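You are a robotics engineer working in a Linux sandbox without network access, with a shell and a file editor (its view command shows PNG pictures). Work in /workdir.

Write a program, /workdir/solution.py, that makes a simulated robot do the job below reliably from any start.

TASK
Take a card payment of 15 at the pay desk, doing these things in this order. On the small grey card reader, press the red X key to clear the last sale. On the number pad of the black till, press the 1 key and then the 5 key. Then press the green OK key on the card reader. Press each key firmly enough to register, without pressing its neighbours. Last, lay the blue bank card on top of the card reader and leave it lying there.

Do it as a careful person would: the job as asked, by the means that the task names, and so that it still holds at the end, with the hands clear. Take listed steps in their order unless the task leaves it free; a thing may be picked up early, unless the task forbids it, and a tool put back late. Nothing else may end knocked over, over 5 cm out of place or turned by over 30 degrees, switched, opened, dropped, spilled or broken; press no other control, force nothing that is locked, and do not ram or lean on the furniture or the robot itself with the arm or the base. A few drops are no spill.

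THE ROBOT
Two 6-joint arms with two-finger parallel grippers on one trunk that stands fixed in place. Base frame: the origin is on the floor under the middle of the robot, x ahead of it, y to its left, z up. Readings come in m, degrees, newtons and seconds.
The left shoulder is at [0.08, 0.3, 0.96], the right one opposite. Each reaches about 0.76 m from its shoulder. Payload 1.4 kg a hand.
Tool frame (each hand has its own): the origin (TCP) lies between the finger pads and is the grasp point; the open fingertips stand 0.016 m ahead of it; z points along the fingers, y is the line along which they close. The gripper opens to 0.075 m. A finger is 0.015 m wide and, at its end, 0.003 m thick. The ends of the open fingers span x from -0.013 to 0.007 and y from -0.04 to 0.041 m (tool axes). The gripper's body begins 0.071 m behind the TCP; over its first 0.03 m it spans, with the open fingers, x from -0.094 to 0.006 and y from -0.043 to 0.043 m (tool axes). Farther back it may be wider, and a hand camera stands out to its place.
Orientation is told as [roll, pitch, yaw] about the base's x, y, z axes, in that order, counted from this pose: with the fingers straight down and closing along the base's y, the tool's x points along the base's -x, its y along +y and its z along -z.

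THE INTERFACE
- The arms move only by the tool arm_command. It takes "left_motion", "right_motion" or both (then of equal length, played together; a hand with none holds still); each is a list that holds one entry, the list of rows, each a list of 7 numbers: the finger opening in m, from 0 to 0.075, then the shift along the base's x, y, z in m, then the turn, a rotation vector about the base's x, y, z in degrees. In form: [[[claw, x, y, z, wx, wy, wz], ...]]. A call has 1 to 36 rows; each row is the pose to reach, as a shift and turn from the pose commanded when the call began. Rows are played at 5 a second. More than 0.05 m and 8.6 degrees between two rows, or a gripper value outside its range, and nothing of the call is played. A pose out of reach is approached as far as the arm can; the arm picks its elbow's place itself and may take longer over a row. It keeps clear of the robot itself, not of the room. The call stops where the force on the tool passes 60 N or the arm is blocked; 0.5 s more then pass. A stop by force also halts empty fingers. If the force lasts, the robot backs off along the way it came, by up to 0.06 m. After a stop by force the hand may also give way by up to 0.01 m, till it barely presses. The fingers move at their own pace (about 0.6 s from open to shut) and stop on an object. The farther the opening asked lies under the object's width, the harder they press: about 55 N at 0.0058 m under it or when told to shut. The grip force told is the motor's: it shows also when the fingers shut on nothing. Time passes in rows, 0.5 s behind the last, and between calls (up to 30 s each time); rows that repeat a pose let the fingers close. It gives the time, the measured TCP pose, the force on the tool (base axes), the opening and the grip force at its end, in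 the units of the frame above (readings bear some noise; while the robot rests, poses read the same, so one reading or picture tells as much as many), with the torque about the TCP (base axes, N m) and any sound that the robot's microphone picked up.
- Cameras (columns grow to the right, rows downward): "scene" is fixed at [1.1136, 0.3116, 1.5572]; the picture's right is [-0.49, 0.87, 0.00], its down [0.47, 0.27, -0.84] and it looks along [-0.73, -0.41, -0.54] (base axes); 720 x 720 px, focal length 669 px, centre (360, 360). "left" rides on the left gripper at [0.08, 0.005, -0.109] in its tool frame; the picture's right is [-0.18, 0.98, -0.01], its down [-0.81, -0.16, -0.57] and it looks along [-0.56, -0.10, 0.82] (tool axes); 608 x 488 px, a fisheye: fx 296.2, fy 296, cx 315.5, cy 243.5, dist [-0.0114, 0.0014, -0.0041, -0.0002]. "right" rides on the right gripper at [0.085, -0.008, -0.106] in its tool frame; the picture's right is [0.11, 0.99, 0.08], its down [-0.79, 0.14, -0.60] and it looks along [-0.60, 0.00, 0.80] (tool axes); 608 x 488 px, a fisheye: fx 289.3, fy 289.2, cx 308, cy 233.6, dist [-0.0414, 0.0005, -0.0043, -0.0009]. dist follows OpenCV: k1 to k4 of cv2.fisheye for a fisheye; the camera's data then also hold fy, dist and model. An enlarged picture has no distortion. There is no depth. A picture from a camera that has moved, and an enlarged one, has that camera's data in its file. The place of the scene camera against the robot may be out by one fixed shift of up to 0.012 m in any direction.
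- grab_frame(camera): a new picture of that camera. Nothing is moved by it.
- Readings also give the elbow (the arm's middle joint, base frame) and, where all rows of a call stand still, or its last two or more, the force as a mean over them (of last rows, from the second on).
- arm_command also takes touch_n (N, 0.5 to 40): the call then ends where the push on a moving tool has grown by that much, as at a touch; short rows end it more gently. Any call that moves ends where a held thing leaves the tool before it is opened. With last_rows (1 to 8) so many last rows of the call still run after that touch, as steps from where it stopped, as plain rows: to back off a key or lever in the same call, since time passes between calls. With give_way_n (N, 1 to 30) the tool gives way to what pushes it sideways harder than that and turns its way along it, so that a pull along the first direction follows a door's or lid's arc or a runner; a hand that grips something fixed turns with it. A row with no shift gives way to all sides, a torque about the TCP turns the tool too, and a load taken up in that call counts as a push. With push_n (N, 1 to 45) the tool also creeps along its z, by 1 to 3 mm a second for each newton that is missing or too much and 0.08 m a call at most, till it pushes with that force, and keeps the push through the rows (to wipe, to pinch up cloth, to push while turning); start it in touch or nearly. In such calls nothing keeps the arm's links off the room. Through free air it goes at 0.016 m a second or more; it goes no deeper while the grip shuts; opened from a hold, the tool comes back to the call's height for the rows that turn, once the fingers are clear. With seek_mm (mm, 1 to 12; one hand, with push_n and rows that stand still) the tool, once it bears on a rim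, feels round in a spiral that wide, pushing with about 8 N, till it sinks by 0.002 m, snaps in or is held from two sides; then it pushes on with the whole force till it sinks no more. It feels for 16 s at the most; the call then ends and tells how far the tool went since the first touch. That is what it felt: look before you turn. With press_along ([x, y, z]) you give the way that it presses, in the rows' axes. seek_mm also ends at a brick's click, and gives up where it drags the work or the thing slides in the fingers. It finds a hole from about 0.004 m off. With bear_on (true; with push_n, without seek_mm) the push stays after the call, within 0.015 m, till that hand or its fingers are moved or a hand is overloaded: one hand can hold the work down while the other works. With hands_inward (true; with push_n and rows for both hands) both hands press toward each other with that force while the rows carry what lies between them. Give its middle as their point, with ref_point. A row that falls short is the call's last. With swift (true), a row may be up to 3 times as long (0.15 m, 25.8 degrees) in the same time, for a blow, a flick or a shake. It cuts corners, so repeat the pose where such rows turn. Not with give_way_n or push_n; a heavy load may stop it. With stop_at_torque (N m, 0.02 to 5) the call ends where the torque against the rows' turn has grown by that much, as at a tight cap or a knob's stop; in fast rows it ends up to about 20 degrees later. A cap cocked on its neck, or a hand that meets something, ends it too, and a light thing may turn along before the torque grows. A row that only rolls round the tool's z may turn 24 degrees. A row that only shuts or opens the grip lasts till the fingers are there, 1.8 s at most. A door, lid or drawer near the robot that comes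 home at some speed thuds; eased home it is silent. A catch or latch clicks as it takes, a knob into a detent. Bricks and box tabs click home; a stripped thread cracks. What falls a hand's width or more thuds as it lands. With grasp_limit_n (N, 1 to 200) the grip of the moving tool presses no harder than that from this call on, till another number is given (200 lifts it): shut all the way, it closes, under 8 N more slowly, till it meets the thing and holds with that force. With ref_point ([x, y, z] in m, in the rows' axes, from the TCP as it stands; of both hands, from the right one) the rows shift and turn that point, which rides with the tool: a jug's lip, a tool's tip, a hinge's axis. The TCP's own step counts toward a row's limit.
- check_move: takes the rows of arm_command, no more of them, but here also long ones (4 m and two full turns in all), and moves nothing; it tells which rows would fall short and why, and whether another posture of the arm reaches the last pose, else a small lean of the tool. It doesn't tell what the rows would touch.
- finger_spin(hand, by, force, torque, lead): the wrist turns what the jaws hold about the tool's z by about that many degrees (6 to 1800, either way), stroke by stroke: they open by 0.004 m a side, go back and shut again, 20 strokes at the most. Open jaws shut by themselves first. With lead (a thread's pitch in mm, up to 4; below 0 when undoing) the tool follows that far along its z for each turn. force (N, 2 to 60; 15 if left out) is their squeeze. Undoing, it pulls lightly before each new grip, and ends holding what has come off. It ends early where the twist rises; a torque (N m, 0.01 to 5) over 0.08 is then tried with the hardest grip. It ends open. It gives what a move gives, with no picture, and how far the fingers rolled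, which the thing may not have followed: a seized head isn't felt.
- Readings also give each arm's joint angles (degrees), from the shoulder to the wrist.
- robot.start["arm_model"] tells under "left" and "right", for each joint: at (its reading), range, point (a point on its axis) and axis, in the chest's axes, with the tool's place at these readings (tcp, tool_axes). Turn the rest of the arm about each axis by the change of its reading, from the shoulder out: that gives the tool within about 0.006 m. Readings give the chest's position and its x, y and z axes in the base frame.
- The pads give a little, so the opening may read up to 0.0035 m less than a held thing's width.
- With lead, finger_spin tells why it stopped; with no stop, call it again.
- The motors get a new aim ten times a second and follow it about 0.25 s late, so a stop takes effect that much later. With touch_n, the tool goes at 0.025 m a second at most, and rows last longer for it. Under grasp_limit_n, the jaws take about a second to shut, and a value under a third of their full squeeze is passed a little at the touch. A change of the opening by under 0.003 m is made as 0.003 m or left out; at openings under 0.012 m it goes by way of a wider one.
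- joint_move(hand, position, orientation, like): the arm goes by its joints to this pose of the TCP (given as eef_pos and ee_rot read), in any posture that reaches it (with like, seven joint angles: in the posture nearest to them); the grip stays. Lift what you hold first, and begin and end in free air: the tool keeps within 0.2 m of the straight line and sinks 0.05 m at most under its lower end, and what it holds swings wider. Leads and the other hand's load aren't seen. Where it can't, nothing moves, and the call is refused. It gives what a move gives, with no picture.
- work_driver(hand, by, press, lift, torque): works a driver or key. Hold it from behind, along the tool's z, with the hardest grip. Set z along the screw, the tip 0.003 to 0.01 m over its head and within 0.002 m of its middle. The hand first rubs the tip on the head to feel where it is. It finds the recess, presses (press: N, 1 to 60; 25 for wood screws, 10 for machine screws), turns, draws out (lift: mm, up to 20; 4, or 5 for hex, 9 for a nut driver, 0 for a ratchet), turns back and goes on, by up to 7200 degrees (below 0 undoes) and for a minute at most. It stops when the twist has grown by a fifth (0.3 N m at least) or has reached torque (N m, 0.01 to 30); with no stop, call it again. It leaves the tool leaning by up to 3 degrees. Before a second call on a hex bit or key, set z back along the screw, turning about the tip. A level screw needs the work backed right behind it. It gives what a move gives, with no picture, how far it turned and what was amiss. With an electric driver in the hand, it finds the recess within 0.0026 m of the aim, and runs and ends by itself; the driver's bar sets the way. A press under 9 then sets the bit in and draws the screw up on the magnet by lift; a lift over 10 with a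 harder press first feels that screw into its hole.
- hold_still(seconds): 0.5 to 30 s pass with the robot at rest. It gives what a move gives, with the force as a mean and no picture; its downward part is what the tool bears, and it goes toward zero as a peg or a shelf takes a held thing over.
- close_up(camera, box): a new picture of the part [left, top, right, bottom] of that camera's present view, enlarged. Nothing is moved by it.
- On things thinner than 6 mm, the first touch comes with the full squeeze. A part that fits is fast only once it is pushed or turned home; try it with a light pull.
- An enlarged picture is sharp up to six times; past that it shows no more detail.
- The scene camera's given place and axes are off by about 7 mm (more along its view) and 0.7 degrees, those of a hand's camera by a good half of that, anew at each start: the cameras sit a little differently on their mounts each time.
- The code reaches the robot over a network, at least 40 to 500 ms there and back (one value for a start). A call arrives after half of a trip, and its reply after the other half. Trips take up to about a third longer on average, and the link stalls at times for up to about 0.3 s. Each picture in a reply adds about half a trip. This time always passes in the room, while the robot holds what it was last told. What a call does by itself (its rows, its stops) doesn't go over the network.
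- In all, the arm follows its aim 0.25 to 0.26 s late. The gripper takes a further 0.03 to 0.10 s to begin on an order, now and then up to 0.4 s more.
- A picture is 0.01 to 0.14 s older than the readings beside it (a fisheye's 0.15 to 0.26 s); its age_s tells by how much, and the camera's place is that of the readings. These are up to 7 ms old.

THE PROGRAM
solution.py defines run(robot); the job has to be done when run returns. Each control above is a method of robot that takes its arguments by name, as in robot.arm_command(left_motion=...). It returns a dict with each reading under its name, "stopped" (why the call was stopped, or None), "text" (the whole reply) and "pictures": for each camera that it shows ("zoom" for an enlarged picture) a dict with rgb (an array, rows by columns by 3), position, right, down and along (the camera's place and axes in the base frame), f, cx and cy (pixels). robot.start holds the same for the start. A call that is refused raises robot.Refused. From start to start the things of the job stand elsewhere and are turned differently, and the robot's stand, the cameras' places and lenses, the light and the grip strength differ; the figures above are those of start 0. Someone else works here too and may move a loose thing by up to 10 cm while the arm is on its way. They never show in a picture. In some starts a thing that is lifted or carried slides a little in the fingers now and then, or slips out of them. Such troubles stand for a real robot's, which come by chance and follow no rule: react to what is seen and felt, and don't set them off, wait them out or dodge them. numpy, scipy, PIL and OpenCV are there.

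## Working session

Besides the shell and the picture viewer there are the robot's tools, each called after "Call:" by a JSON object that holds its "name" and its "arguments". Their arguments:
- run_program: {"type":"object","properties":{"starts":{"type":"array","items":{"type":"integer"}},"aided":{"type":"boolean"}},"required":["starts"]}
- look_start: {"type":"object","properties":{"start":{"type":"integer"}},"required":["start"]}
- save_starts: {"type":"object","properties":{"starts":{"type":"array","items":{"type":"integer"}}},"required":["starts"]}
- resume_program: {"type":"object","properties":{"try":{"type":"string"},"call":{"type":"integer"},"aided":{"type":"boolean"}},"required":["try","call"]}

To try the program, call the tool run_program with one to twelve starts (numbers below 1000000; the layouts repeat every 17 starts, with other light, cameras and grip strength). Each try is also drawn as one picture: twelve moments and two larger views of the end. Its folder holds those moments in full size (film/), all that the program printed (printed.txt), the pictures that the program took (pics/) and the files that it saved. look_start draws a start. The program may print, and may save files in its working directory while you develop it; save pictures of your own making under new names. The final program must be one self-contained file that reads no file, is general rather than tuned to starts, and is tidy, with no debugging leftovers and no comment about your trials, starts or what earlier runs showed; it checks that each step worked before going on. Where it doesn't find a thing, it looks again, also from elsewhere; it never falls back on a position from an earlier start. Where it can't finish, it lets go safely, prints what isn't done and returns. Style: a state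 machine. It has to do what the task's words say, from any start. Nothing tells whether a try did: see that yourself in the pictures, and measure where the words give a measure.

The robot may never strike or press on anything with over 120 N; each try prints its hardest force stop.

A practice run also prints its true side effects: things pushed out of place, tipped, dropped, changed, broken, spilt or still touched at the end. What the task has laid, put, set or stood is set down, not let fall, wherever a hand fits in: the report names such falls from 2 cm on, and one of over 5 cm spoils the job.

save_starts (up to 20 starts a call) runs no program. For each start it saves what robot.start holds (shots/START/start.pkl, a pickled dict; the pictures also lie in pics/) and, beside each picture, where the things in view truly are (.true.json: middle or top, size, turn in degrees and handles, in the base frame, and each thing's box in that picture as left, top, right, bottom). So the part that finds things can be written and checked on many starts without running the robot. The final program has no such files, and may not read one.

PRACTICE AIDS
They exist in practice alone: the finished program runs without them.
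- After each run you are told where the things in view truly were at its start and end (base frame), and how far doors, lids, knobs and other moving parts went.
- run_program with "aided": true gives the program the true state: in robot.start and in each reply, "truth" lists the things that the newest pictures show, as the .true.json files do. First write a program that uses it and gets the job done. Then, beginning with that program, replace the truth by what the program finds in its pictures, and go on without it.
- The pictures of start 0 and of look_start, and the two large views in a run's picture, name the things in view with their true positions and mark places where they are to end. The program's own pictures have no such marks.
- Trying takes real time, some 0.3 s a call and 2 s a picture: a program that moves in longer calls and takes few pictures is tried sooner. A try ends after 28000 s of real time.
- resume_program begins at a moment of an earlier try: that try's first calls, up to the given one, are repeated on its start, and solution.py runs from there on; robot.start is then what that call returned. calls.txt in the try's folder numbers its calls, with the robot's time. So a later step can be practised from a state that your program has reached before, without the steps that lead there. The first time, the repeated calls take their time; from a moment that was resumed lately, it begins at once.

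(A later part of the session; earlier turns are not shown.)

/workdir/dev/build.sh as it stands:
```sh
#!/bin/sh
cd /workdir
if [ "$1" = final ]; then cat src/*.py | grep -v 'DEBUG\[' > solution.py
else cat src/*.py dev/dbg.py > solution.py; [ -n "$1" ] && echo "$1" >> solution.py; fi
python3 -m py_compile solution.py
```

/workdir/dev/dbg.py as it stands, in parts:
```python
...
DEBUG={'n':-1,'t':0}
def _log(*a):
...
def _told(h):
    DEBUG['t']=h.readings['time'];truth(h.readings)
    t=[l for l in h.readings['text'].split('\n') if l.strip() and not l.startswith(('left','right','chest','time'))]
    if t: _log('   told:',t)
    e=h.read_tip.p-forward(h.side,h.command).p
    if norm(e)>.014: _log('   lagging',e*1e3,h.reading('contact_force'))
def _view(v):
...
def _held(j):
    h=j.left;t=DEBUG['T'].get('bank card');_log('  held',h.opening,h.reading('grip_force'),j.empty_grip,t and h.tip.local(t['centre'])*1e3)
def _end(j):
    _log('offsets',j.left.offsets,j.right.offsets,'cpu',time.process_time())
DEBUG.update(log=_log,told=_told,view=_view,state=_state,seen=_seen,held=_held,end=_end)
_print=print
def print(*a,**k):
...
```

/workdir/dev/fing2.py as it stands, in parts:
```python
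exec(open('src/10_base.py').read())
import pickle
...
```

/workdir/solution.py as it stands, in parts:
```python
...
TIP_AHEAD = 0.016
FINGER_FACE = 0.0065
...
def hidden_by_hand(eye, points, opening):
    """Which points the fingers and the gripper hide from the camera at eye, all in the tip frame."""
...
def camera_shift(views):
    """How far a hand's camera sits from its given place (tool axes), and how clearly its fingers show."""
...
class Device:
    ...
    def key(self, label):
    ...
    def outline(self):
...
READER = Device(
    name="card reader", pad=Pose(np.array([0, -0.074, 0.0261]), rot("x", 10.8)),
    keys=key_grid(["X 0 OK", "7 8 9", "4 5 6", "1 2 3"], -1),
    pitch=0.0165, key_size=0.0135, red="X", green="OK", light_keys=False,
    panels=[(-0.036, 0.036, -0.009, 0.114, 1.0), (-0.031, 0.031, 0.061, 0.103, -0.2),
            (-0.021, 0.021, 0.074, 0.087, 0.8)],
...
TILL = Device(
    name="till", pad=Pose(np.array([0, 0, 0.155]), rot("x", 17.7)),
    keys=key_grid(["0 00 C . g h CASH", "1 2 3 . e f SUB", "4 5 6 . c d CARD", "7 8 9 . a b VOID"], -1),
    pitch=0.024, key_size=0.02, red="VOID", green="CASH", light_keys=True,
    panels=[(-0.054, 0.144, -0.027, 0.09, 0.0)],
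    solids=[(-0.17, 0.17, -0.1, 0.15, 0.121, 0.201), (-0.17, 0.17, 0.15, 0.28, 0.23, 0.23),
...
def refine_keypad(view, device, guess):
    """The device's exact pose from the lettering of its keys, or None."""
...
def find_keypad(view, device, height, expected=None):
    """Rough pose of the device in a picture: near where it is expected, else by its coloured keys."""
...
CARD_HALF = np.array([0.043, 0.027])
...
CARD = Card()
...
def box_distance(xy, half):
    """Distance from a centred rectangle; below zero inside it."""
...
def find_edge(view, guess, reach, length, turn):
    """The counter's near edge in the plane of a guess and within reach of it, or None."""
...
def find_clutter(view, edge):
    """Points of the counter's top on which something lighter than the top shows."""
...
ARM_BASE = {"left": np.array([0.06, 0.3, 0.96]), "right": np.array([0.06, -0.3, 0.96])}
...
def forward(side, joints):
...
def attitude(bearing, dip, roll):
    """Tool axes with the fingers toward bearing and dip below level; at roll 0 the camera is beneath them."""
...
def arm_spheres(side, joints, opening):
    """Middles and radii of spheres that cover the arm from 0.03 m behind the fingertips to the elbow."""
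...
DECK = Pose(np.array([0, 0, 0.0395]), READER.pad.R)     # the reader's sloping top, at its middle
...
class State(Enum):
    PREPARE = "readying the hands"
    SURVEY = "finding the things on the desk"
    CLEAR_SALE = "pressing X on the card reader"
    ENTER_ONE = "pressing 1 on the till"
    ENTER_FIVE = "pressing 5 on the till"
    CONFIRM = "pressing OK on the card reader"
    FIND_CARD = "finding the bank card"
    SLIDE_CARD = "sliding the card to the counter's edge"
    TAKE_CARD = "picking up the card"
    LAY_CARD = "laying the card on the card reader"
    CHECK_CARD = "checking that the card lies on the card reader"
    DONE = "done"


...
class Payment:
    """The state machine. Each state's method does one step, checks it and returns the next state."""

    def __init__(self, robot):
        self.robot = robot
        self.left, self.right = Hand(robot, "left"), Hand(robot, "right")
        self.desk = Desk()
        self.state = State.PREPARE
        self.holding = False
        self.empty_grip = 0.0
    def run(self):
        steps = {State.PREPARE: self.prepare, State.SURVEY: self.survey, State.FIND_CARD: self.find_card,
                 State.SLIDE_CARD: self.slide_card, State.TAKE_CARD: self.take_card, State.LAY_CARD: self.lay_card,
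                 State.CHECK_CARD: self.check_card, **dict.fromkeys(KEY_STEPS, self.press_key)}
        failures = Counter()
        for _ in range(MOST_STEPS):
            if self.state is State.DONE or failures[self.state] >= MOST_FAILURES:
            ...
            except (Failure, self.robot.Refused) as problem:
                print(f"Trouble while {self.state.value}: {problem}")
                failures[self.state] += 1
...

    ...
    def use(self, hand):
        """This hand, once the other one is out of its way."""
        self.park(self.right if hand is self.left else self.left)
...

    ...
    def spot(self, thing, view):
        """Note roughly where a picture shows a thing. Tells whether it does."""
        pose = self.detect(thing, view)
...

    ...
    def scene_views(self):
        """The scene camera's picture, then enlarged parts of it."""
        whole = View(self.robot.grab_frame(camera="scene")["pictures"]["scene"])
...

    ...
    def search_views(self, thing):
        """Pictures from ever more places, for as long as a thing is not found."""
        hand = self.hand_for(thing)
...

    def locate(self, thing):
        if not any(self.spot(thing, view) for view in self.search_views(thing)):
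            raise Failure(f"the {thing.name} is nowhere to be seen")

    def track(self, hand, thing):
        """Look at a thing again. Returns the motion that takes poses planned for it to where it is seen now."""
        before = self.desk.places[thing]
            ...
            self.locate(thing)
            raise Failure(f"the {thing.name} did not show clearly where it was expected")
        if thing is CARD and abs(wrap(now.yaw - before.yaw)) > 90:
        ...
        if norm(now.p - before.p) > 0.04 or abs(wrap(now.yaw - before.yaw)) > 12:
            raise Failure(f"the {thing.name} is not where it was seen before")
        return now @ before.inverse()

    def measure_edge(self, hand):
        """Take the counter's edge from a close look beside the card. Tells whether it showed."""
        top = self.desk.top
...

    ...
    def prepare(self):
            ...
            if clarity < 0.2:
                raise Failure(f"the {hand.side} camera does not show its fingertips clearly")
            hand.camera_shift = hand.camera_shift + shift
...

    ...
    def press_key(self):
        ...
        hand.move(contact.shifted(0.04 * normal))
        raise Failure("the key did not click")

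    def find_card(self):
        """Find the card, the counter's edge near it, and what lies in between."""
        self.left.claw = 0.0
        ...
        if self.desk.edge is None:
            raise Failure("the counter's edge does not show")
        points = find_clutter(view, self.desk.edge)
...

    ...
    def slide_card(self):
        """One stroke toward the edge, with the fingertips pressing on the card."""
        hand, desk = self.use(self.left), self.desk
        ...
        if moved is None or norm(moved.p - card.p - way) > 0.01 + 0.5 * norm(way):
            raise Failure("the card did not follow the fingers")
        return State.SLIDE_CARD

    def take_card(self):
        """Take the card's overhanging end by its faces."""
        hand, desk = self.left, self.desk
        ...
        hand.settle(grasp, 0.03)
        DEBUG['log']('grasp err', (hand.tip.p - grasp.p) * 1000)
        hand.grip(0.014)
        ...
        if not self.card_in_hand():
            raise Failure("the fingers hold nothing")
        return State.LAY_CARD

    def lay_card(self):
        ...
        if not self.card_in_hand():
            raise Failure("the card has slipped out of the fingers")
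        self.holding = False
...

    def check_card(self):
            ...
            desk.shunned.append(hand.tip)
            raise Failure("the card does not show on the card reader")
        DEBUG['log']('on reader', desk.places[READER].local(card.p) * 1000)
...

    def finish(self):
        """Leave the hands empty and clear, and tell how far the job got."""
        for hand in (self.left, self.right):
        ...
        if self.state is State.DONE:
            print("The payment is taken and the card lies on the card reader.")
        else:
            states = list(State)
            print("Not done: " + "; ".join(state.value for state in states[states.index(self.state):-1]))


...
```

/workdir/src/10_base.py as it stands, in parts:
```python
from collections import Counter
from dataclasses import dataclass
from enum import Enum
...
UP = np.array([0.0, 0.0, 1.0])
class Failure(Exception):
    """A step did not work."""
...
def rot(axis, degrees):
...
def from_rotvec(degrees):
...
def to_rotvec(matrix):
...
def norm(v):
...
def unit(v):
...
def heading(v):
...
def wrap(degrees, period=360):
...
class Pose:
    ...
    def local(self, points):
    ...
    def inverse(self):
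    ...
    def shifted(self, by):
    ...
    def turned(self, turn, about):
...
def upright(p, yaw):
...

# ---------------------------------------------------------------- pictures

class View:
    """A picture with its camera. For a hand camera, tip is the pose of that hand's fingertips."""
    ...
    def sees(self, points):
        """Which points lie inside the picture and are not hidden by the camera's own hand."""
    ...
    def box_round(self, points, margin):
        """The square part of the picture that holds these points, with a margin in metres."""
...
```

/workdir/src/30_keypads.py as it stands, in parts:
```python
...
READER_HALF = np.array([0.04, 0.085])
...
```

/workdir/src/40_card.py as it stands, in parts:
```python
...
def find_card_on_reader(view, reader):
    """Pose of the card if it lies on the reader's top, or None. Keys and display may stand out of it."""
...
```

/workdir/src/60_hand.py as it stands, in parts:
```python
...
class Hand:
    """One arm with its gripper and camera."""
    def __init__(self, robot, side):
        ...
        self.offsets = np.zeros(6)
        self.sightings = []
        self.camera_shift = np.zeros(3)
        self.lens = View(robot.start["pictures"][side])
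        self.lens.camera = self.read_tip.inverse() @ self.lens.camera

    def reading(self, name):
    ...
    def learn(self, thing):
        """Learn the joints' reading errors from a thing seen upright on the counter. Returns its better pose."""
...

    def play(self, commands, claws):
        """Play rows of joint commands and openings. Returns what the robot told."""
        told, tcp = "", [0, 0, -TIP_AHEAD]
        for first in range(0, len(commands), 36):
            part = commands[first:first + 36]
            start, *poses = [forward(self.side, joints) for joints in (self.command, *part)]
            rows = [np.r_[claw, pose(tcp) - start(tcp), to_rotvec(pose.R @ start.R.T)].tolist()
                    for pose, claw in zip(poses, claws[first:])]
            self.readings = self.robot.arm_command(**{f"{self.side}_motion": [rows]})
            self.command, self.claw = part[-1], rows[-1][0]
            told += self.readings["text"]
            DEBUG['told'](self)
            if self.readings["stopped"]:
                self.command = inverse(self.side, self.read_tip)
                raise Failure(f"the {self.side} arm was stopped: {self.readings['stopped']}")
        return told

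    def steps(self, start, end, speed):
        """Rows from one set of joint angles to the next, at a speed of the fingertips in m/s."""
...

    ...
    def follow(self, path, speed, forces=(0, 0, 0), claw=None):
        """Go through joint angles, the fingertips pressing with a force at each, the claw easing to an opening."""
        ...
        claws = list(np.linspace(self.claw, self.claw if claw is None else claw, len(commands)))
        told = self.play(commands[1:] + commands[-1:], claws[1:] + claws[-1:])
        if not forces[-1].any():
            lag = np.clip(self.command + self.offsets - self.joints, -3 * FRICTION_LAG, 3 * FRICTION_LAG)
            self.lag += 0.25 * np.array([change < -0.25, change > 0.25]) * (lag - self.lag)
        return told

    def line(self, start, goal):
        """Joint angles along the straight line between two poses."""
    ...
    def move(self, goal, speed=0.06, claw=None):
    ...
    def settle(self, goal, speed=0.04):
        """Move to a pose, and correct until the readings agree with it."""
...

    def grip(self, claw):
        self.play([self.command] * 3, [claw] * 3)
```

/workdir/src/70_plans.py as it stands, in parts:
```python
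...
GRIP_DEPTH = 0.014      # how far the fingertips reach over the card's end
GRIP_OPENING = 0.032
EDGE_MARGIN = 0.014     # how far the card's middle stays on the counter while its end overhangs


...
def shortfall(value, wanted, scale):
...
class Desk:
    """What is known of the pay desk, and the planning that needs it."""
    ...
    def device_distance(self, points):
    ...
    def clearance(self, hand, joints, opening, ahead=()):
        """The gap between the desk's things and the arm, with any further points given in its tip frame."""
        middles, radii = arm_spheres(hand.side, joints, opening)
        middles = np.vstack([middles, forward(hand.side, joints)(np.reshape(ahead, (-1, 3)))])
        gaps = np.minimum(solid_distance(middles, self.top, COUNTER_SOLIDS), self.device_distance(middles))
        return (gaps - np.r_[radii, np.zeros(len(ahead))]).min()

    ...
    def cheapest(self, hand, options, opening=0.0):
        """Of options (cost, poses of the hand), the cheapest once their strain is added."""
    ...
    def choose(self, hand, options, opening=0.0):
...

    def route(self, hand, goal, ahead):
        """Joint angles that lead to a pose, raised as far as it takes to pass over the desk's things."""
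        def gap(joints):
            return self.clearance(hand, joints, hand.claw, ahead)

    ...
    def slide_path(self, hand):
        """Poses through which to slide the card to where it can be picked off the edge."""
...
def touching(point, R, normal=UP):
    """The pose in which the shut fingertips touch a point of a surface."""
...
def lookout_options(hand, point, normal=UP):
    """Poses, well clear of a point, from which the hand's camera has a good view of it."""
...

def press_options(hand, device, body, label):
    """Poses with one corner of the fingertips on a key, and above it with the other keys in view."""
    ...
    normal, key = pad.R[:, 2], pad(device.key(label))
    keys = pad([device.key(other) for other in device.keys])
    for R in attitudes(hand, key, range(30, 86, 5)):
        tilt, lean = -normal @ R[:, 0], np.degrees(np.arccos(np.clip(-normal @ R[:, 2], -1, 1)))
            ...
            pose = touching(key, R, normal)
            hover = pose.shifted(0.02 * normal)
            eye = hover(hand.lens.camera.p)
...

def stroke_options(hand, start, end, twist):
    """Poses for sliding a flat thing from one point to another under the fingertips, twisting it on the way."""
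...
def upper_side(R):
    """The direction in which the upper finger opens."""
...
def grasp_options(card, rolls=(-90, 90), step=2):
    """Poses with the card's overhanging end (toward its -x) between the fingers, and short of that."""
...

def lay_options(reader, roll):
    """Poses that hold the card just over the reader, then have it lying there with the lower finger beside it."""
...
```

```bash
cd /workdir && python3 - <<'E'
p='src/10_base.py';s=open(p).read()
s='''"""Take a card payment of 15 at the pay desk.

A state machine (Payment) presses X on the card reader, 1 and 5 on the till and OK on the reader, each until
the key is heard to click. It then slides the bank card part way over the counter's edge, takes it by its
faces, lays it on the reader and looks whether it lies there.

The arms' readings are not exact enough for the keys, so each thing is measured again with the camera of the
hand that is about to touch it, and that camera is calibrated against its own fingertips.
"""
'''+s.replace('from dataclasses','from contextlib import suppress\nfrom dataclasses')
open(p,'w').write(s)

p='src/60_hand.py';s=open(p).read()
s=s.replace('''        self.sightings = []
''','''        self.sightings = []
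        self.clicks = 0
        self.load = np.zeros((0, 3))        # outermost points of what it carries, in its tip frame
''')
i=s.index('    def play(');j=s.index('    def steps(')
s=s[:i]+'''    def play(self, commands, claws):
        """Play rows of joint commands and openings."""
        tcp = [0, 0, -TIP_AHEAD]
        for first in range(0, len(commands), 36):
            part = commands[first:first + 36]
            start, *poses = [forward(self.side, joints) for joints in (self.command, *part)]
            rows = [np.r_[claw, pose(tcp) - start(tcp), to_rotvec(pose.R @ start.R.T)].tolist()
                    for pose, claw in zip(poses, claws[first:])]
            self.readings = self.robot.arm_command(**{f"{self.side}_motion": [rows]})
            self.command, self.claw = part[-1], rows[-1][0]
            self.clicks += self.readings["text"].count("click")
            DEBUG['told'](self)
            if self.readings["stopped"]:
                self.command = inverse(self.side, self.read_tip) + self.lag.mean(0)
                raise Failure(f"the {self.side} arm was stopped: {self.readings['stopped']}")

'''+s[j:]
s=s.replace("        told = self.play(","        self.play(").replace("(lag - self.lag)\n        return told\n","(lag - self.lag)\n")
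s=s.replace('''    def grip(self, claw):''','''    def push(self, contact, normal, force):
        """Press on a key and come off it again. Tells whether it clicked."""
        def at(*heights):
            return [inverse(self.side, contact.shifted(height * normal)) for height in heights]

        clicks = self.clicks
        with suppress(Failure):
            self.follow(at(0.002, -0.002, -0.003), 0.06, np.outer([0, 0, -force], normal))
        DEBUG['pressed'](self, contact, normal)
        with suppress(Failure):
            self.follow(at(-0.002, 0.012, 0.03), 0.08)
        return self.clicks > clicks

    def grip(self, claw):''')
open(p,'w').write(s)

p='src/70_plans.py';s=open(p).read()
s=s.replace('''EDGE_MARGIN =''','''HELD_CARD = np.array([[x, 0, 2 * CARD_HALF[0] - 0.01] for x in (-CARD_HALF[1], CARD_HALF[1])])     # its far corners
EDGE_MARGIN =''',1)
s=s.replace('''        middles, radii = arm_spheres(hand.side, joints, opening)
        middles = np.vstack([middles, forward(hand.side, joints)(np.reshape(ahead, (-1, 3)))])
''','''        middles, radii = arm_spheres(hand.side, joints, opening)
        ahead = np.reshape([*ahead, *(hand.load if opening == 0 else ())], (-1, 3))
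        middles = np.vstack([middles, forward(hand.side, joints)(ahead)])
''')
s=s.replace('''"""The gap between the desk's things and the arm, with any further points given in its tip frame."""''','''"""The gap between the desk's things and the arm, what its shut fingers carry, and any points ahead."""''')
s=s.replace('def route(self, hand, goal, ahead):','def route(self, hand, goal):').replace('hand.claw, ahead)','hand.claw, [np.zeros(3)])')
s=s.replace('''def press_options(''','''def overlook_options(top, y):
    """Poses from which the left camera sees the counter round y, from its front to its back."""
    for inward, height, bearing, dip in product((0, 0.3, 0.6, 1), (0.2, 0.17), range(-60, 61, 15), (60, 64, 68, 72)):
        side = y + inward * (ARM_BASE["left"][1] - y)
        x = max(top([0.02, top.local([0.35, side, 0])[1], 0])[0], 0.31)
        yield (abs(bearing) / 30 + (72 - dip) / 10 + abs(side - y) / 0.05 + (0.2 - height) / 0.02,
               [Pose(np.array([x, side, top.p[2] + height]), attitude(bearing, dip, 0))])


def poor_view(hand, pose, device, body):
    """How badly the hand's camera sees a keypad from a pose: hidden by the fingers, or at a slant."""
    pad = body @ device.pad
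    keys = pad([device.key(label) for label in device.keys])
    shown = (~hidden_by_hand(hand.lens.camera.p, pose.local(keys), 0.0)).mean()
    return shortfall(shown, 1, 0.25) + shortfall(unit(pose(hand.lens.camera.p) - keys.mean(0)) @ pad.R[:, 2], 0.8, 0.12)


def press_options(''')
s=s.replace('''    keys = pad([device.key(other) for other in device.keys])
''','')
i=s.index('            hover = pose');j=s.index('def stroke_options')
s=s[:i]+'''            cost = (lean / 35) ** 2 + ((tilt - 0.36) / 0.18) ** 2
            yield cost + poor_view(hand, pose.shifted(0.02 * normal), device, body), [pose, pose.shifted(0.06 * normal)]


'''+s[j:]
i=s.index('def lay_options')
s=s[:i]+'''def lowering_poses(card, R):
    """Poses that hold the card with its far end just over its place, then have the lower finger under its near end."""
    low = Pose(card([-CARD_HALF[0], 0, 0]) + GRIP_DEPTH * R[:, 2], R)
    along, _, up = R[:, 2] @ card.R
    return [low.shifted(lift * upper_side(R)) for lift in (0.004 - 2 * CARD_HALF[0] * up / along, 0.016)]


def lay_options(reader, roll):
    """Poses for lowering the card across the reader, with its near end standing out over the reader's side."""
    for side, skew, dip in product((1, -1), range(-45, 46, 5), (14, 18, 22, 26, 32)):
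        cos, sin = np.cos(np.radians(skew)), np.sin(np.radians(skew))
        inside = (CARD_HALF[0] - GRIP_DEPTH) * cos - FINGER_FACE * abs(sin) - 0.005
        up_slope = 0.025 - CARD_HALF[1] * cos - CARD_HALF[0] * max(side * sin, -0.6 * side * sin)
        card = reader @ DECK @ upright([side * (inside - READER_HALF[0]), up_slope, 0], skew + 180 * (side < 0))
        yield (skew / 18) ** 2 + ((dip - 14) / 8) ** 2, lowering_poses(card, card.R @ attitude(0, dip, roll))


def carry_options(hand, hold, reader):
    """Poses like hold, but with the card clear above the reader and the reader's keys in view."""
    ahead = unit(hold.R[:, 2] * [1, 1, 0])
    for swing, dip, roll in product((-20, 0, 20), (0, 10, 20, 30), range(-60, 61, 20)):
        R = rot("z", swing) @ from_rotvec(dip * np.cross(UP, ahead)) @ hold.R @ rot("z", roll)
        least = max(reader.p[2] + 0.075 - (hold.p + HELD_CARD @ R.T)[:, 2].min(), 0.025)
        for lift, back in product((least, least + 0.03), (0, 0.03)):
            pose = Pose(hold.p + lift * UP - back * ahead, R)
            yield poor_view(hand, pose, READER, reader) + (norm(to_rotvec(R @ hold.R.T)) / 35) ** 2 + lift / 0.06, [pose]


'''
open(p,'w').write(s)
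E
cat > src/80_job.py <<'E'
# ---------------------------------------------------------------- the job

class State(Enum):
    PREPARE = "readying the hands"
    SURVEY = "finding the things on the desk"
    CLEAR_SALE = "pressing X on the card reader"
    ENTER_ONE = "pressing 1 on the till"
    ENTER_FIVE = "pressing 5 on the till"
    CONFIRM = "pressing OK on the card reader"
    FIND_CARD = "finding the bank card"
    SLIDE_CARD = "sliding the card to the counter's edge"
    TAKE_CARD = "picking up the card"
    LAY_CARD = "laying the card on the card reader"
    CHECK_CARD = "checking that the card lies on the card reader"
    DONE = "done"


KEY_STEPS = {State.CLEAR_SALE: (READER, "X", State.ENTER_ONE), State.ENTER_ONE: (TILL, "1", State.ENTER_FIVE),
             State.ENTER_FIVE: (TILL, "5", State.CONFIRM), State.CONFIRM: (READER, "OK", State.FIND_CARD)}
AFTER_FAILURE = {State.SLIDE_CARD: State.FIND_CARD, State.TAKE_CARD: State.FIND_CARD,
                 State.LAY_CARD: State.CHECK_CARD, State.CHECK_CARD: State.FIND_CARD}
MOST_FAILURES = 6       # in any one state
MOST_STEPS = 90


class Payment:
    """The state machine. Each state's method does one step, checks it and returns the next state."""

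    def __init__(self, robot):
        self.robot = robot
        self.left, self.right = Hand(robot, "left"), Hand(robot, "right")
        self.desk = Desk()
        self.state = State.PREPARE
        self.empty_grip = np.inf    # the left grip force with nothing between the fingers
        self.way_back = None        # poses that put the held card back where it was taken

    def run(self):
        steps = {State.PREPARE: self.prepare, State.SURVEY: self.survey, State.FIND_CARD: self.find_card,
                 State.SLIDE_CARD: self.slide_card, State.TAKE_CARD: self.take_card, State.LAY_CARD: self.lay_card,
                 State.CHECK_CARD: self.check_card, **dict.fromkeys(KEY_STEPS, self.press_key)}
        failures = Counter()
        for _ in range(MOST_STEPS):
            if self.state is State.DONE or failures[self.state] >= MOST_FAILURES:
                break
            DEBUG['state'](self)
            try:
                self.state = steps[self.state]()
            except (Failure, self.robot.Refused) as problem:
                print(f"Trouble while {self.state.value}: {problem}")
                failures[self.state] += 1
                self.state = State.LAY_CARD if self.holds_card() else AFTER_FAILURE.get(self.state, self.state)
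        self.finish()

    # ---- moving

    def travel(self, hand, goal):
        hand.follow(self.desk.route(hand, goal), 0.1 if len(hand.load) else 0.15)

    def visit(self, hand, options):
        """Go to the best of some poses. Tells whether one could be reached."""
        _, poses = self.desk.cheapest(hand, options, hand.claw)
        if poses:
            self.travel(self.use(hand), poses[0])
        return bool(poses)

    def park(self, hand):
        outward = np.sign(ARM_BASE[hand.side][1])
        rest = Pose(np.array([0.26, 0.42 * outward, self.desk.height + 0.17]), attitude(30 * outward, 70, 0))
        if norm(hand.tip.p - rest.p) > 0.03:
            self.travel(hand, rest)

    def use(self, hand):
        """This hand, once the other one is out of its way."""
        self.park(self.right if hand is self.left else self.left)
        return hand

    def hand_for(self, thing):
        return self.right if thing is TILL else self.left

    # ---- looking

    def calibrate(self, hand):
        """Find how a hand's camera sits from its fingertips, seen against the counter's light front."""
        views, y = [], ARM_BASE[hand.side][1]
        hand.claw, hand.camera_shift = 0.06, np.zeros(3)
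        for x, inward in ((0.17, 0), (0.17, 0.3), (0.17, -0.3), (0.2, -0.15), (0.2, 0.15)):
            tip = np.array([x, y * (1 - inward), 0.98])
            self.travel(hand, Pose(tip, attitude(heading(tip - ARM_BASE[hand.side]) / 2, 86, 0)))
            views.append(hand.look(hand.tip.p, 0.065))
            shift, clarity = camera_shift(views)
            DEBUG['log']('fingers', hand.side, shift * 1000, clarity)
            if clarity > 0.55:
                break
        if clarity < 0.25:
            raise Failure(f"the {hand.side} camera does not show its fingertips clearly")
        hand.claw, hand.camera_shift = 0.0, shift

    def spot(self, thing, view):
        """Note roughly where a picture shows a thing. Tells whether it does."""
        expected = self.desk.places.get(thing)
        if thing is CARD:
            pose = find_card(view, self.desk.top, expected)
        else:
            pose = find_keypad(view, thing, self.desk.height, expected)
        DEBUG['seen'](self, 'spot', thing, pose)
        if pose is not None:
            self.desk.places[thing] = pose
        return pose is not None

    def measure(self, hand, thing):
        """Note exactly where a thing is, from a close look with this hand's camera. Tells whether it showed."""
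        def look(margin):
            view = hand.look(places[thing](thing.outline), margin)
            return view if self.spot(thing, view) else None

        places = self.desk.places
        view = look(0.025) or (look(0.12) and look(0.025))
        pose = view and (places[thing] if thing is CARD else refine_keypad(view, thing, places[thing]))
        if pose is not None and pose.R[2, 2] > 0.985 and abs(pose.p[2] - self.desk.height) < 0.035:
            pose = hand.learn(pose)
            if pose.R[2, 2] > 0.998:
                pose = pose.turned(rot("z", pose.yaw) @ pose.R.T, pose(thing.outline.mean(0)))
                self.desk.height = pose.p[2]
        elif thing is not CARD:
            pose = None
        DEBUG['seen'](self, 'measure', thing, pose)
        places[thing] = pose or places[thing]
        return pose is not None

    def scene_views(self):
        """The scene camera's picture, then enlarged parts of it."""
        whole = View(self.robot.grab_frame(camera="scene")["pictures"]["scene"])
        yield whole
        for y in (0.2, -0.25, 0.5):
            middle = np.array([0.55, y, self.desk.height])
            if whole.sees(middle):
                yield View(self.robot.close_up(camera="scene", box=whole.box_round(middle, 0.28))["pictures"]["zoom"])

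    def search_views(self, thing):
        """Pictures from ever more places, for as long as a thing is not found."""
        hand, desk = self.hand_for(thing), self.desk
        yield from self.scene_views()
        if thing in desk.places and self.visit(hand, lookout_options(hand, desk.places[thing](thing.outline.mean(0)))):
            yield hand.look()
        if thing is TILL:
            points = [(0.64, y, desk.height + 0.21) for y in (-0.28, -0.1, -0.45)]
        else:
            for y in (0.25, 0.5, 0.0):
                if self.visit(hand, overlook_options(desk.top, y)):
                    yield hand.look()
            points = [(x, y, desk.height + 0.07) for x in (0.6, 0.42) for y in (0.15, 0.35, 0.0)]
        for point in np.array(points):
            if self.visit(hand, lookout_options(hand, point)):
                yield hand.look()
                yield hand.look(point - 0.06 * UP, 0.15)
        if not len(hand.load):
            self.park(hand)
        yield from self.scene_views()

    def locate(self, thing):
        if not any(self.spot(thing, view) for view in self.search_views(thing)):
            raise Failure(f"the {thing.name} is nowhere to be seen")

    def track(self, hand, thing):
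        """Look at a thing again. Returns the motion that takes poses planned for it to where it is seen now."""
        places = self.desk.places
        before = places[thing]
        if not self.measure(hand, thing):
            if norm(places[thing].p - before.p) < 0.03:
                self.desk.shunned.append(hand.tip)
            if places[thing] is before:
                self.locate(thing)
            raise Failure(f"the {thing.name} did not show clearly where it was expected")
        if thing is CARD and abs(wrap(places[thing].yaw - before.yaw)) > 90:
            places[thing] = places[thing] @ upright([0, 0, 0], 180)
        if norm(places[thing].p - before.p) > 0.04 or abs(wrap(places[thing].yaw - before.yaw)) > 12:
            raise Failure(f"the {thing.name} is not where it was seen before")
        return places[thing] @ before.inverse()

    def measure_edge(self, hand):
        """Take the counter's edge from a close look beside the card. Tells whether it showed."""
        top = self.desk.top
        guess = top @ upright([0, top.local(self.desk.places[CARD].p)[1], 0], 0)
        edge = find_edge(hand.look(guess([[0, -0.08, 0], [0, 0.08, 0]])), guess, 0.025, 0.1, 4)
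        DEBUG['log']('edge', edge and guess.local(edge.p)[0] * 1000, edge and edge.yaw, DEBUG['edge'])
        self.desk.edge = edge or self.desk.edge
        return edge is not None

    # ---- the keys

    def prepare(self):
        for hand in (self.left, self.right):
            if hand.tip.p[2] < 0.97:
                hand.move(Pose(np.r_[hand.tip.p[:2], 1.0], hand.tip.R), 0.12)
        for hand in (self.right, self.left):
            self.calibrate(hand)
            self.park(hand)
        return State.SURVEY

    def survey(self):
        for thing in (TILL, READER):
            self.locate(thing)
        return State.CLEAR_SALE

    def aim(self, hand, device, label, R):
        """Close in on a key until two looks agree on its place. Returns the pose that touches it and its normal."""
        last = None
        for height in (0.02, 0.008, 0.008, 0.008):
            self.track(hand, device)
            pad = self.desk.places[device] @ device.pad
            normal = pad.R[:, 2]
            contact = touching(pad(device.key(label)), R, normal)
            hand.settle(contact.shifted(height * normal))
            DEBUG['log']('aim', contact.p * 1000, pad.R.T @ (hand.tip.p - contact.p) * 1000)
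            if last and all(norm(np.cross(pose.p - contact.p, normal)) < 0.2 * device.key_size
                            for pose in (last, hand.tip)):
                return contact, normal
            last = contact
        self.desk.shunned.append(contact)
        hand.move(contact.shifted(0.04 * normal))
        raise Failure("the fingertips do not come to rest over the key")

    def press_key(self):
        device, label, next_state = KEY_STEPS[self.state]
        hand = self.use(self.hand_for(device))
        contact, above = self.desk.choose(hand, press_options(hand, device, self.desk.places[device], label))
        self.travel(hand, above)
        for force in (8, 14, 24):
            if hand.push(*self.aim(hand, device, label, contact.R), force):
                return next_state
        self.desk.shunned.append(contact)
        raise Failure("the key did not click")

    # ---- the card

    def holds_card(self):
        """Whether the card is still between the fingers, which then squeeze harder than when empty."""
        hand = self.left
        if hand.claw > 0 or hand.reading("grip_force") < 1.1 * self.empty_grip:
            hand.load = hand.load[:0]
        return len(hand.load) > 0

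    def find_card(self):
        """Find the card, the counter's edge near it, and what lies in between."""
        hand, desk = self.left, self.desk
        hand.claw = 0.0
        self.locate(CARD)
        if box_distance(desk.places[READER].local(desk.places[CARD].p), READER_HALF) < -0.01:
            return State.CHECK_CARD
        self.travel(self.use(hand), *desk.choose(hand, overlook_options(desk.top, desk.places[CARD].p[1])))
        view = hand.look()
        self.spot(CARD, view)
        self.empty_grip = hand.reading("grip_force")
        desk.edge = find_edge(view, upright([0.35, view.tip.p[1], desk.height], 0), 0.13, 0.25, 14)
        if desk.edge is None:
            desk.shunned.append(hand.tip)
            raise Failure("the counter's edge does not show")
        points = find_clutter(view, desk.edge)
        sight_lines = points + np.linspace(0, 0.2, 6)[:, None, None] * (view.camera.p - points)
        desk.clutter = points[(desk.device_distance(sight_lines).min(0) > 0.015)
                              & (box_distance(desk.places[CARD].local(points), CARD_HALF) > 0.005)]
        return State.SLIDE_CARD

    def card_at_edge(self):
        """The card's pose with x pointing across the counter if the fingers can take its end, else None."""
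        desk = self.desk
        card = desk.top.inverse() @ desk.places[CARD]
        card = upright(card.p, wrap(card.yaw, 180))
        fingertips = card([[GRIP_DEPTH - CARD_HALF[0], y, 0] for y in (-FINGER_FACE, FINGER_FACE)])
        if fingertips[:, 0].max() > -0.004 or abs(card.yaw) > 38:
            return None
        return desk.top @ card if desk.cheapest(self.left, grasp_options(desk.top @ card), GRIP_OPENING)[1] else None

    def slide_card(self):
        """One stroke toward the edge, with the fingertips pressing on the card."""
        hand, desk = self.left, self.desk
        card, goal = desk.places[CARD], desk.slide_path(hand)[0]
        way, turn = (goal.p - card.p) * [1, 1, 0], wrap(goal.yaw - card.yaw, 180)
        inside, outward = desk.top.local(card.p)[0], -way @ desk.top.R[:, 0]
        share = min(0.14 / norm(way), (inside - 0.035) / outward if inside > 0.07 and outward > 0 else 1, 1)
        way = share * way
        twist = np.sign(turn) * min(1.3 * share * abs(turn) + 3, 600 * norm(way), 65)
        touch = card.p + 0.008 * desk.top.R[:, 0]
        first, last, above, _ = desk.choose(hand, stroke_options(hand, touch, touch + way, twist))
        self.travel(hand, above)
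        self.track(hand, CARD)
        card = desk.places[CARD]
        edge_seen = desk.top.local(card.p)[0] < 0.08 and self.measure_edge(hand)
        if edge_seen and self.card_at_edge():
            return State.TAKE_CARD

        across, end = desk.top.R[:, 0], desk.top.local(card.p + way)[0]
        if share == 1 and desk.top.local(goal.p)[0] < 0.02 or end < 0.03:
            way += across * ((EDGE_MARGIN if edge_seen else 0.03) - end)
        touch = card.p + 0.008 * across - 0.002 * UP
        hand.drag(touching(touch, first.R), touching(touch + way, last.R))
        desk.places[CARD] = upright(card.p + way, card.yaw + 0.7 * twist)
        if not self.measure(hand, CARD) or norm(desk.places[CARD].p - card.p - way) > 0.01 + 0.5 * norm(way):
            raise Failure("the card did not follow the fingers")
        return State.SLIDE_CARD

    def take_card(self):
        """Take the card's overhanging end by its faces."""
        hand, desk = self.left, self.desk
        card = desk.places[CARD] = self.card_at_edge()
        options = []
        for roll in (-90, 90):
            laying = min(desk.cheapest(hand, lay_options(desk.places[READER], roll), LAY_OPENING)[0], 30)
            options += [(cost + laying, poses) for cost, poses in grasp_options(card, [roll])]
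        grasp, ready = desk.choose(hand, options, GRIP_OPENING)
        hand.claw = GRIP_OPENING
        self.travel(hand, ready)
        grasp = self.track(hand, CARD) @ grasp
        short, across = grasp.shifted(0.004 * UP - 0.026 * grasp.R[:, 2]), desk.top.R[:, 0]
        with suppress(Failure):
            hand.move(short)
            hand.settle(grasp, 0.03)
            DEBUG['log']('grasp err', (hand.tip.p - grasp.p) * 1000)
            hand.grip(0.014)
            hand.load = HELD_CARD
            hand.grip(0.0)
        DEBUG['held'](self)
        if not self.holds_card():
            hand.grip(GRIP_OPENING)
            hand.move(short)
            hand.move(ready)
            raise Failure("the fingers hold nothing")
        self.way_back = lowering_poses(desk.places[CARD].shifted(0.005 * across), grasp.R)
        hand.move(grasp.shifted(0.055 * UP + 0.045 * across), 0.05)
        if not self.holds_card():
            raise Failure("the card has slipped out of the fingers")
        return State.LAY_CARD

    def set_down(self, hold, release):
        """Rest the held card's far end, let its near end down with the lower finger, and draw back."""
        hand, back = self.left, -unit(hold.R[:, 2] * [1, 1, 0])
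        hand.move(hold.shifted(0.02 * UP))
        hand.settle(hold, 0.03)
        DEBUG['held'](self)
        if not self.holds_card():
            raise Failure("the card has slipped out of the fingers")
        with suppress(Failure):
            hand.grip(0.012)
        hand.move(release, 0.012, claw=LAY_OPENING)
        hand.load = hand.load[:0]
        hand.move(release.shifted(0.035 * back), 0.04)
        hand.move(release.shifted(0.07 * UP + 0.04 * back))

    def lay_card(self):
        hand, desk = self.left, self.desk
        roll = 90 * np.sign(self.way_back[0].R[2, 1])
        options = list(lay_options(desk.places[READER], roll))
        options += [(cost + 15, poses) for cost, poses in lay_options(desk.places[READER], -roll)]
        hold, release = desk.choose(hand, options, LAY_OPENING)
        self.travel(hand, *desk.choose(hand, carry_options(hand, hold, desk.places[READER])))
        motion = self.track(hand, READER)
        self.set_down(motion @ hold, motion @ release)
        return State.CHECK_CARD

    def check_card(self):
        hand, desk = self.left, self.desk
        hand.claw = 0.0
        for _ in range(2):
            deck = desk.places[READER] @ DECK
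            self.travel(hand, *desk.choose(hand, lookout_options(hand, deck.p, deck.R[:, 2])))
            view = hand.look(deck.p, 0.11)
            self.spot(READER, view)
            if find_card_on_reader(view, desk.places[READER]):
                return State.DONE
            desk.shunned.append(hand.tip)
        raise Failure("the card does not show on the card reader")

    def finish(self):
        """Leave the hands empty and clear, and tell how far the job got."""
        try:
            if self.holds_card():
                self.travel(self.left, self.way_back[0].shifted(0.03 * (UP + self.desk.top.R[:, 0])))
                self.set_down(*self.way_back)
            for hand in (self.left, self.right):
                self.park(hand)
        except (Failure, self.robot.Refused) as problem:
            print(f"The hands stay where they are: {problem}")
        DEBUG['end'](self)
        if self.state is State.DONE:
            print("The payment is taken and the card lies on the card reader.")
        else:
            states = list(State)
            print("Not done: " + "; ".join(state.value for state in states[states.index(self.state):-1]))


def run(robot):
    Payment(robot).run()
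E
python3 - <<'E'
p='/workdir/src/60_hand.py';s=open(p).read()
s=s.replace('''    def grip(self, claw):''','''    def drag(self, first, last):
        """Set the fingertips down, draw them along with a light pressure, and lift them."""
        stroke, force, free = self.line(first, last), -4 * UP, np.zeros(3)
        self.move(first.shifted(0.008 * UP))
        self.follow([inverse(self.side, first)] * 3 + stroke, 0.04, [free] + [force] * (len(stroke) + 2))
        lift = self.line(self.tip, self.tip.shifted(0.04 * UP))
        self.follow([self.joints] * 2 + lift, 0.05, [force] + [free] * (len(lift) + 1))

    def grip(self, claw):''')
open(p,'w').write(s)
p='/workdir/src/70_plans.py';s=open(p).read()
s=s.replace('GRIP_OPENING = 0.032\n','GRIP_OPENING = 0.032\nLAY_OPENING = 0.05\n')
open(p,'w').write(s)
p='/workdir/dev/dbg.py';s=open(p).read()
s=s.replace("def _end(j):","""def _pressed(h,c,n):
    T=DEBUG['T'];_log('  pressed',h.clicks,(h.tip.p-c.p)*1e3,h.reading('contact_force'),{k:v.get('now') for k,v in T.items() if 'key' in k})
    if PRESS_PICS: h.look(h.tip.p,0.03);_log('  press pic',DEBUG['n'])
def _end(j):""").replace("held=_held,","held=_held,pressed=_pressed,")
s=s.replace("if norm(e)>.014","if norm(e)>.03")+"PRESS_PICS=False\n"
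open(p,'w').write(s)
E
dev/build.sh "PRESS_PICS=True"; python3 -m pyflakes solution.py 2>&1 | head
```

```text
python3.13: No module named pyflakes
```

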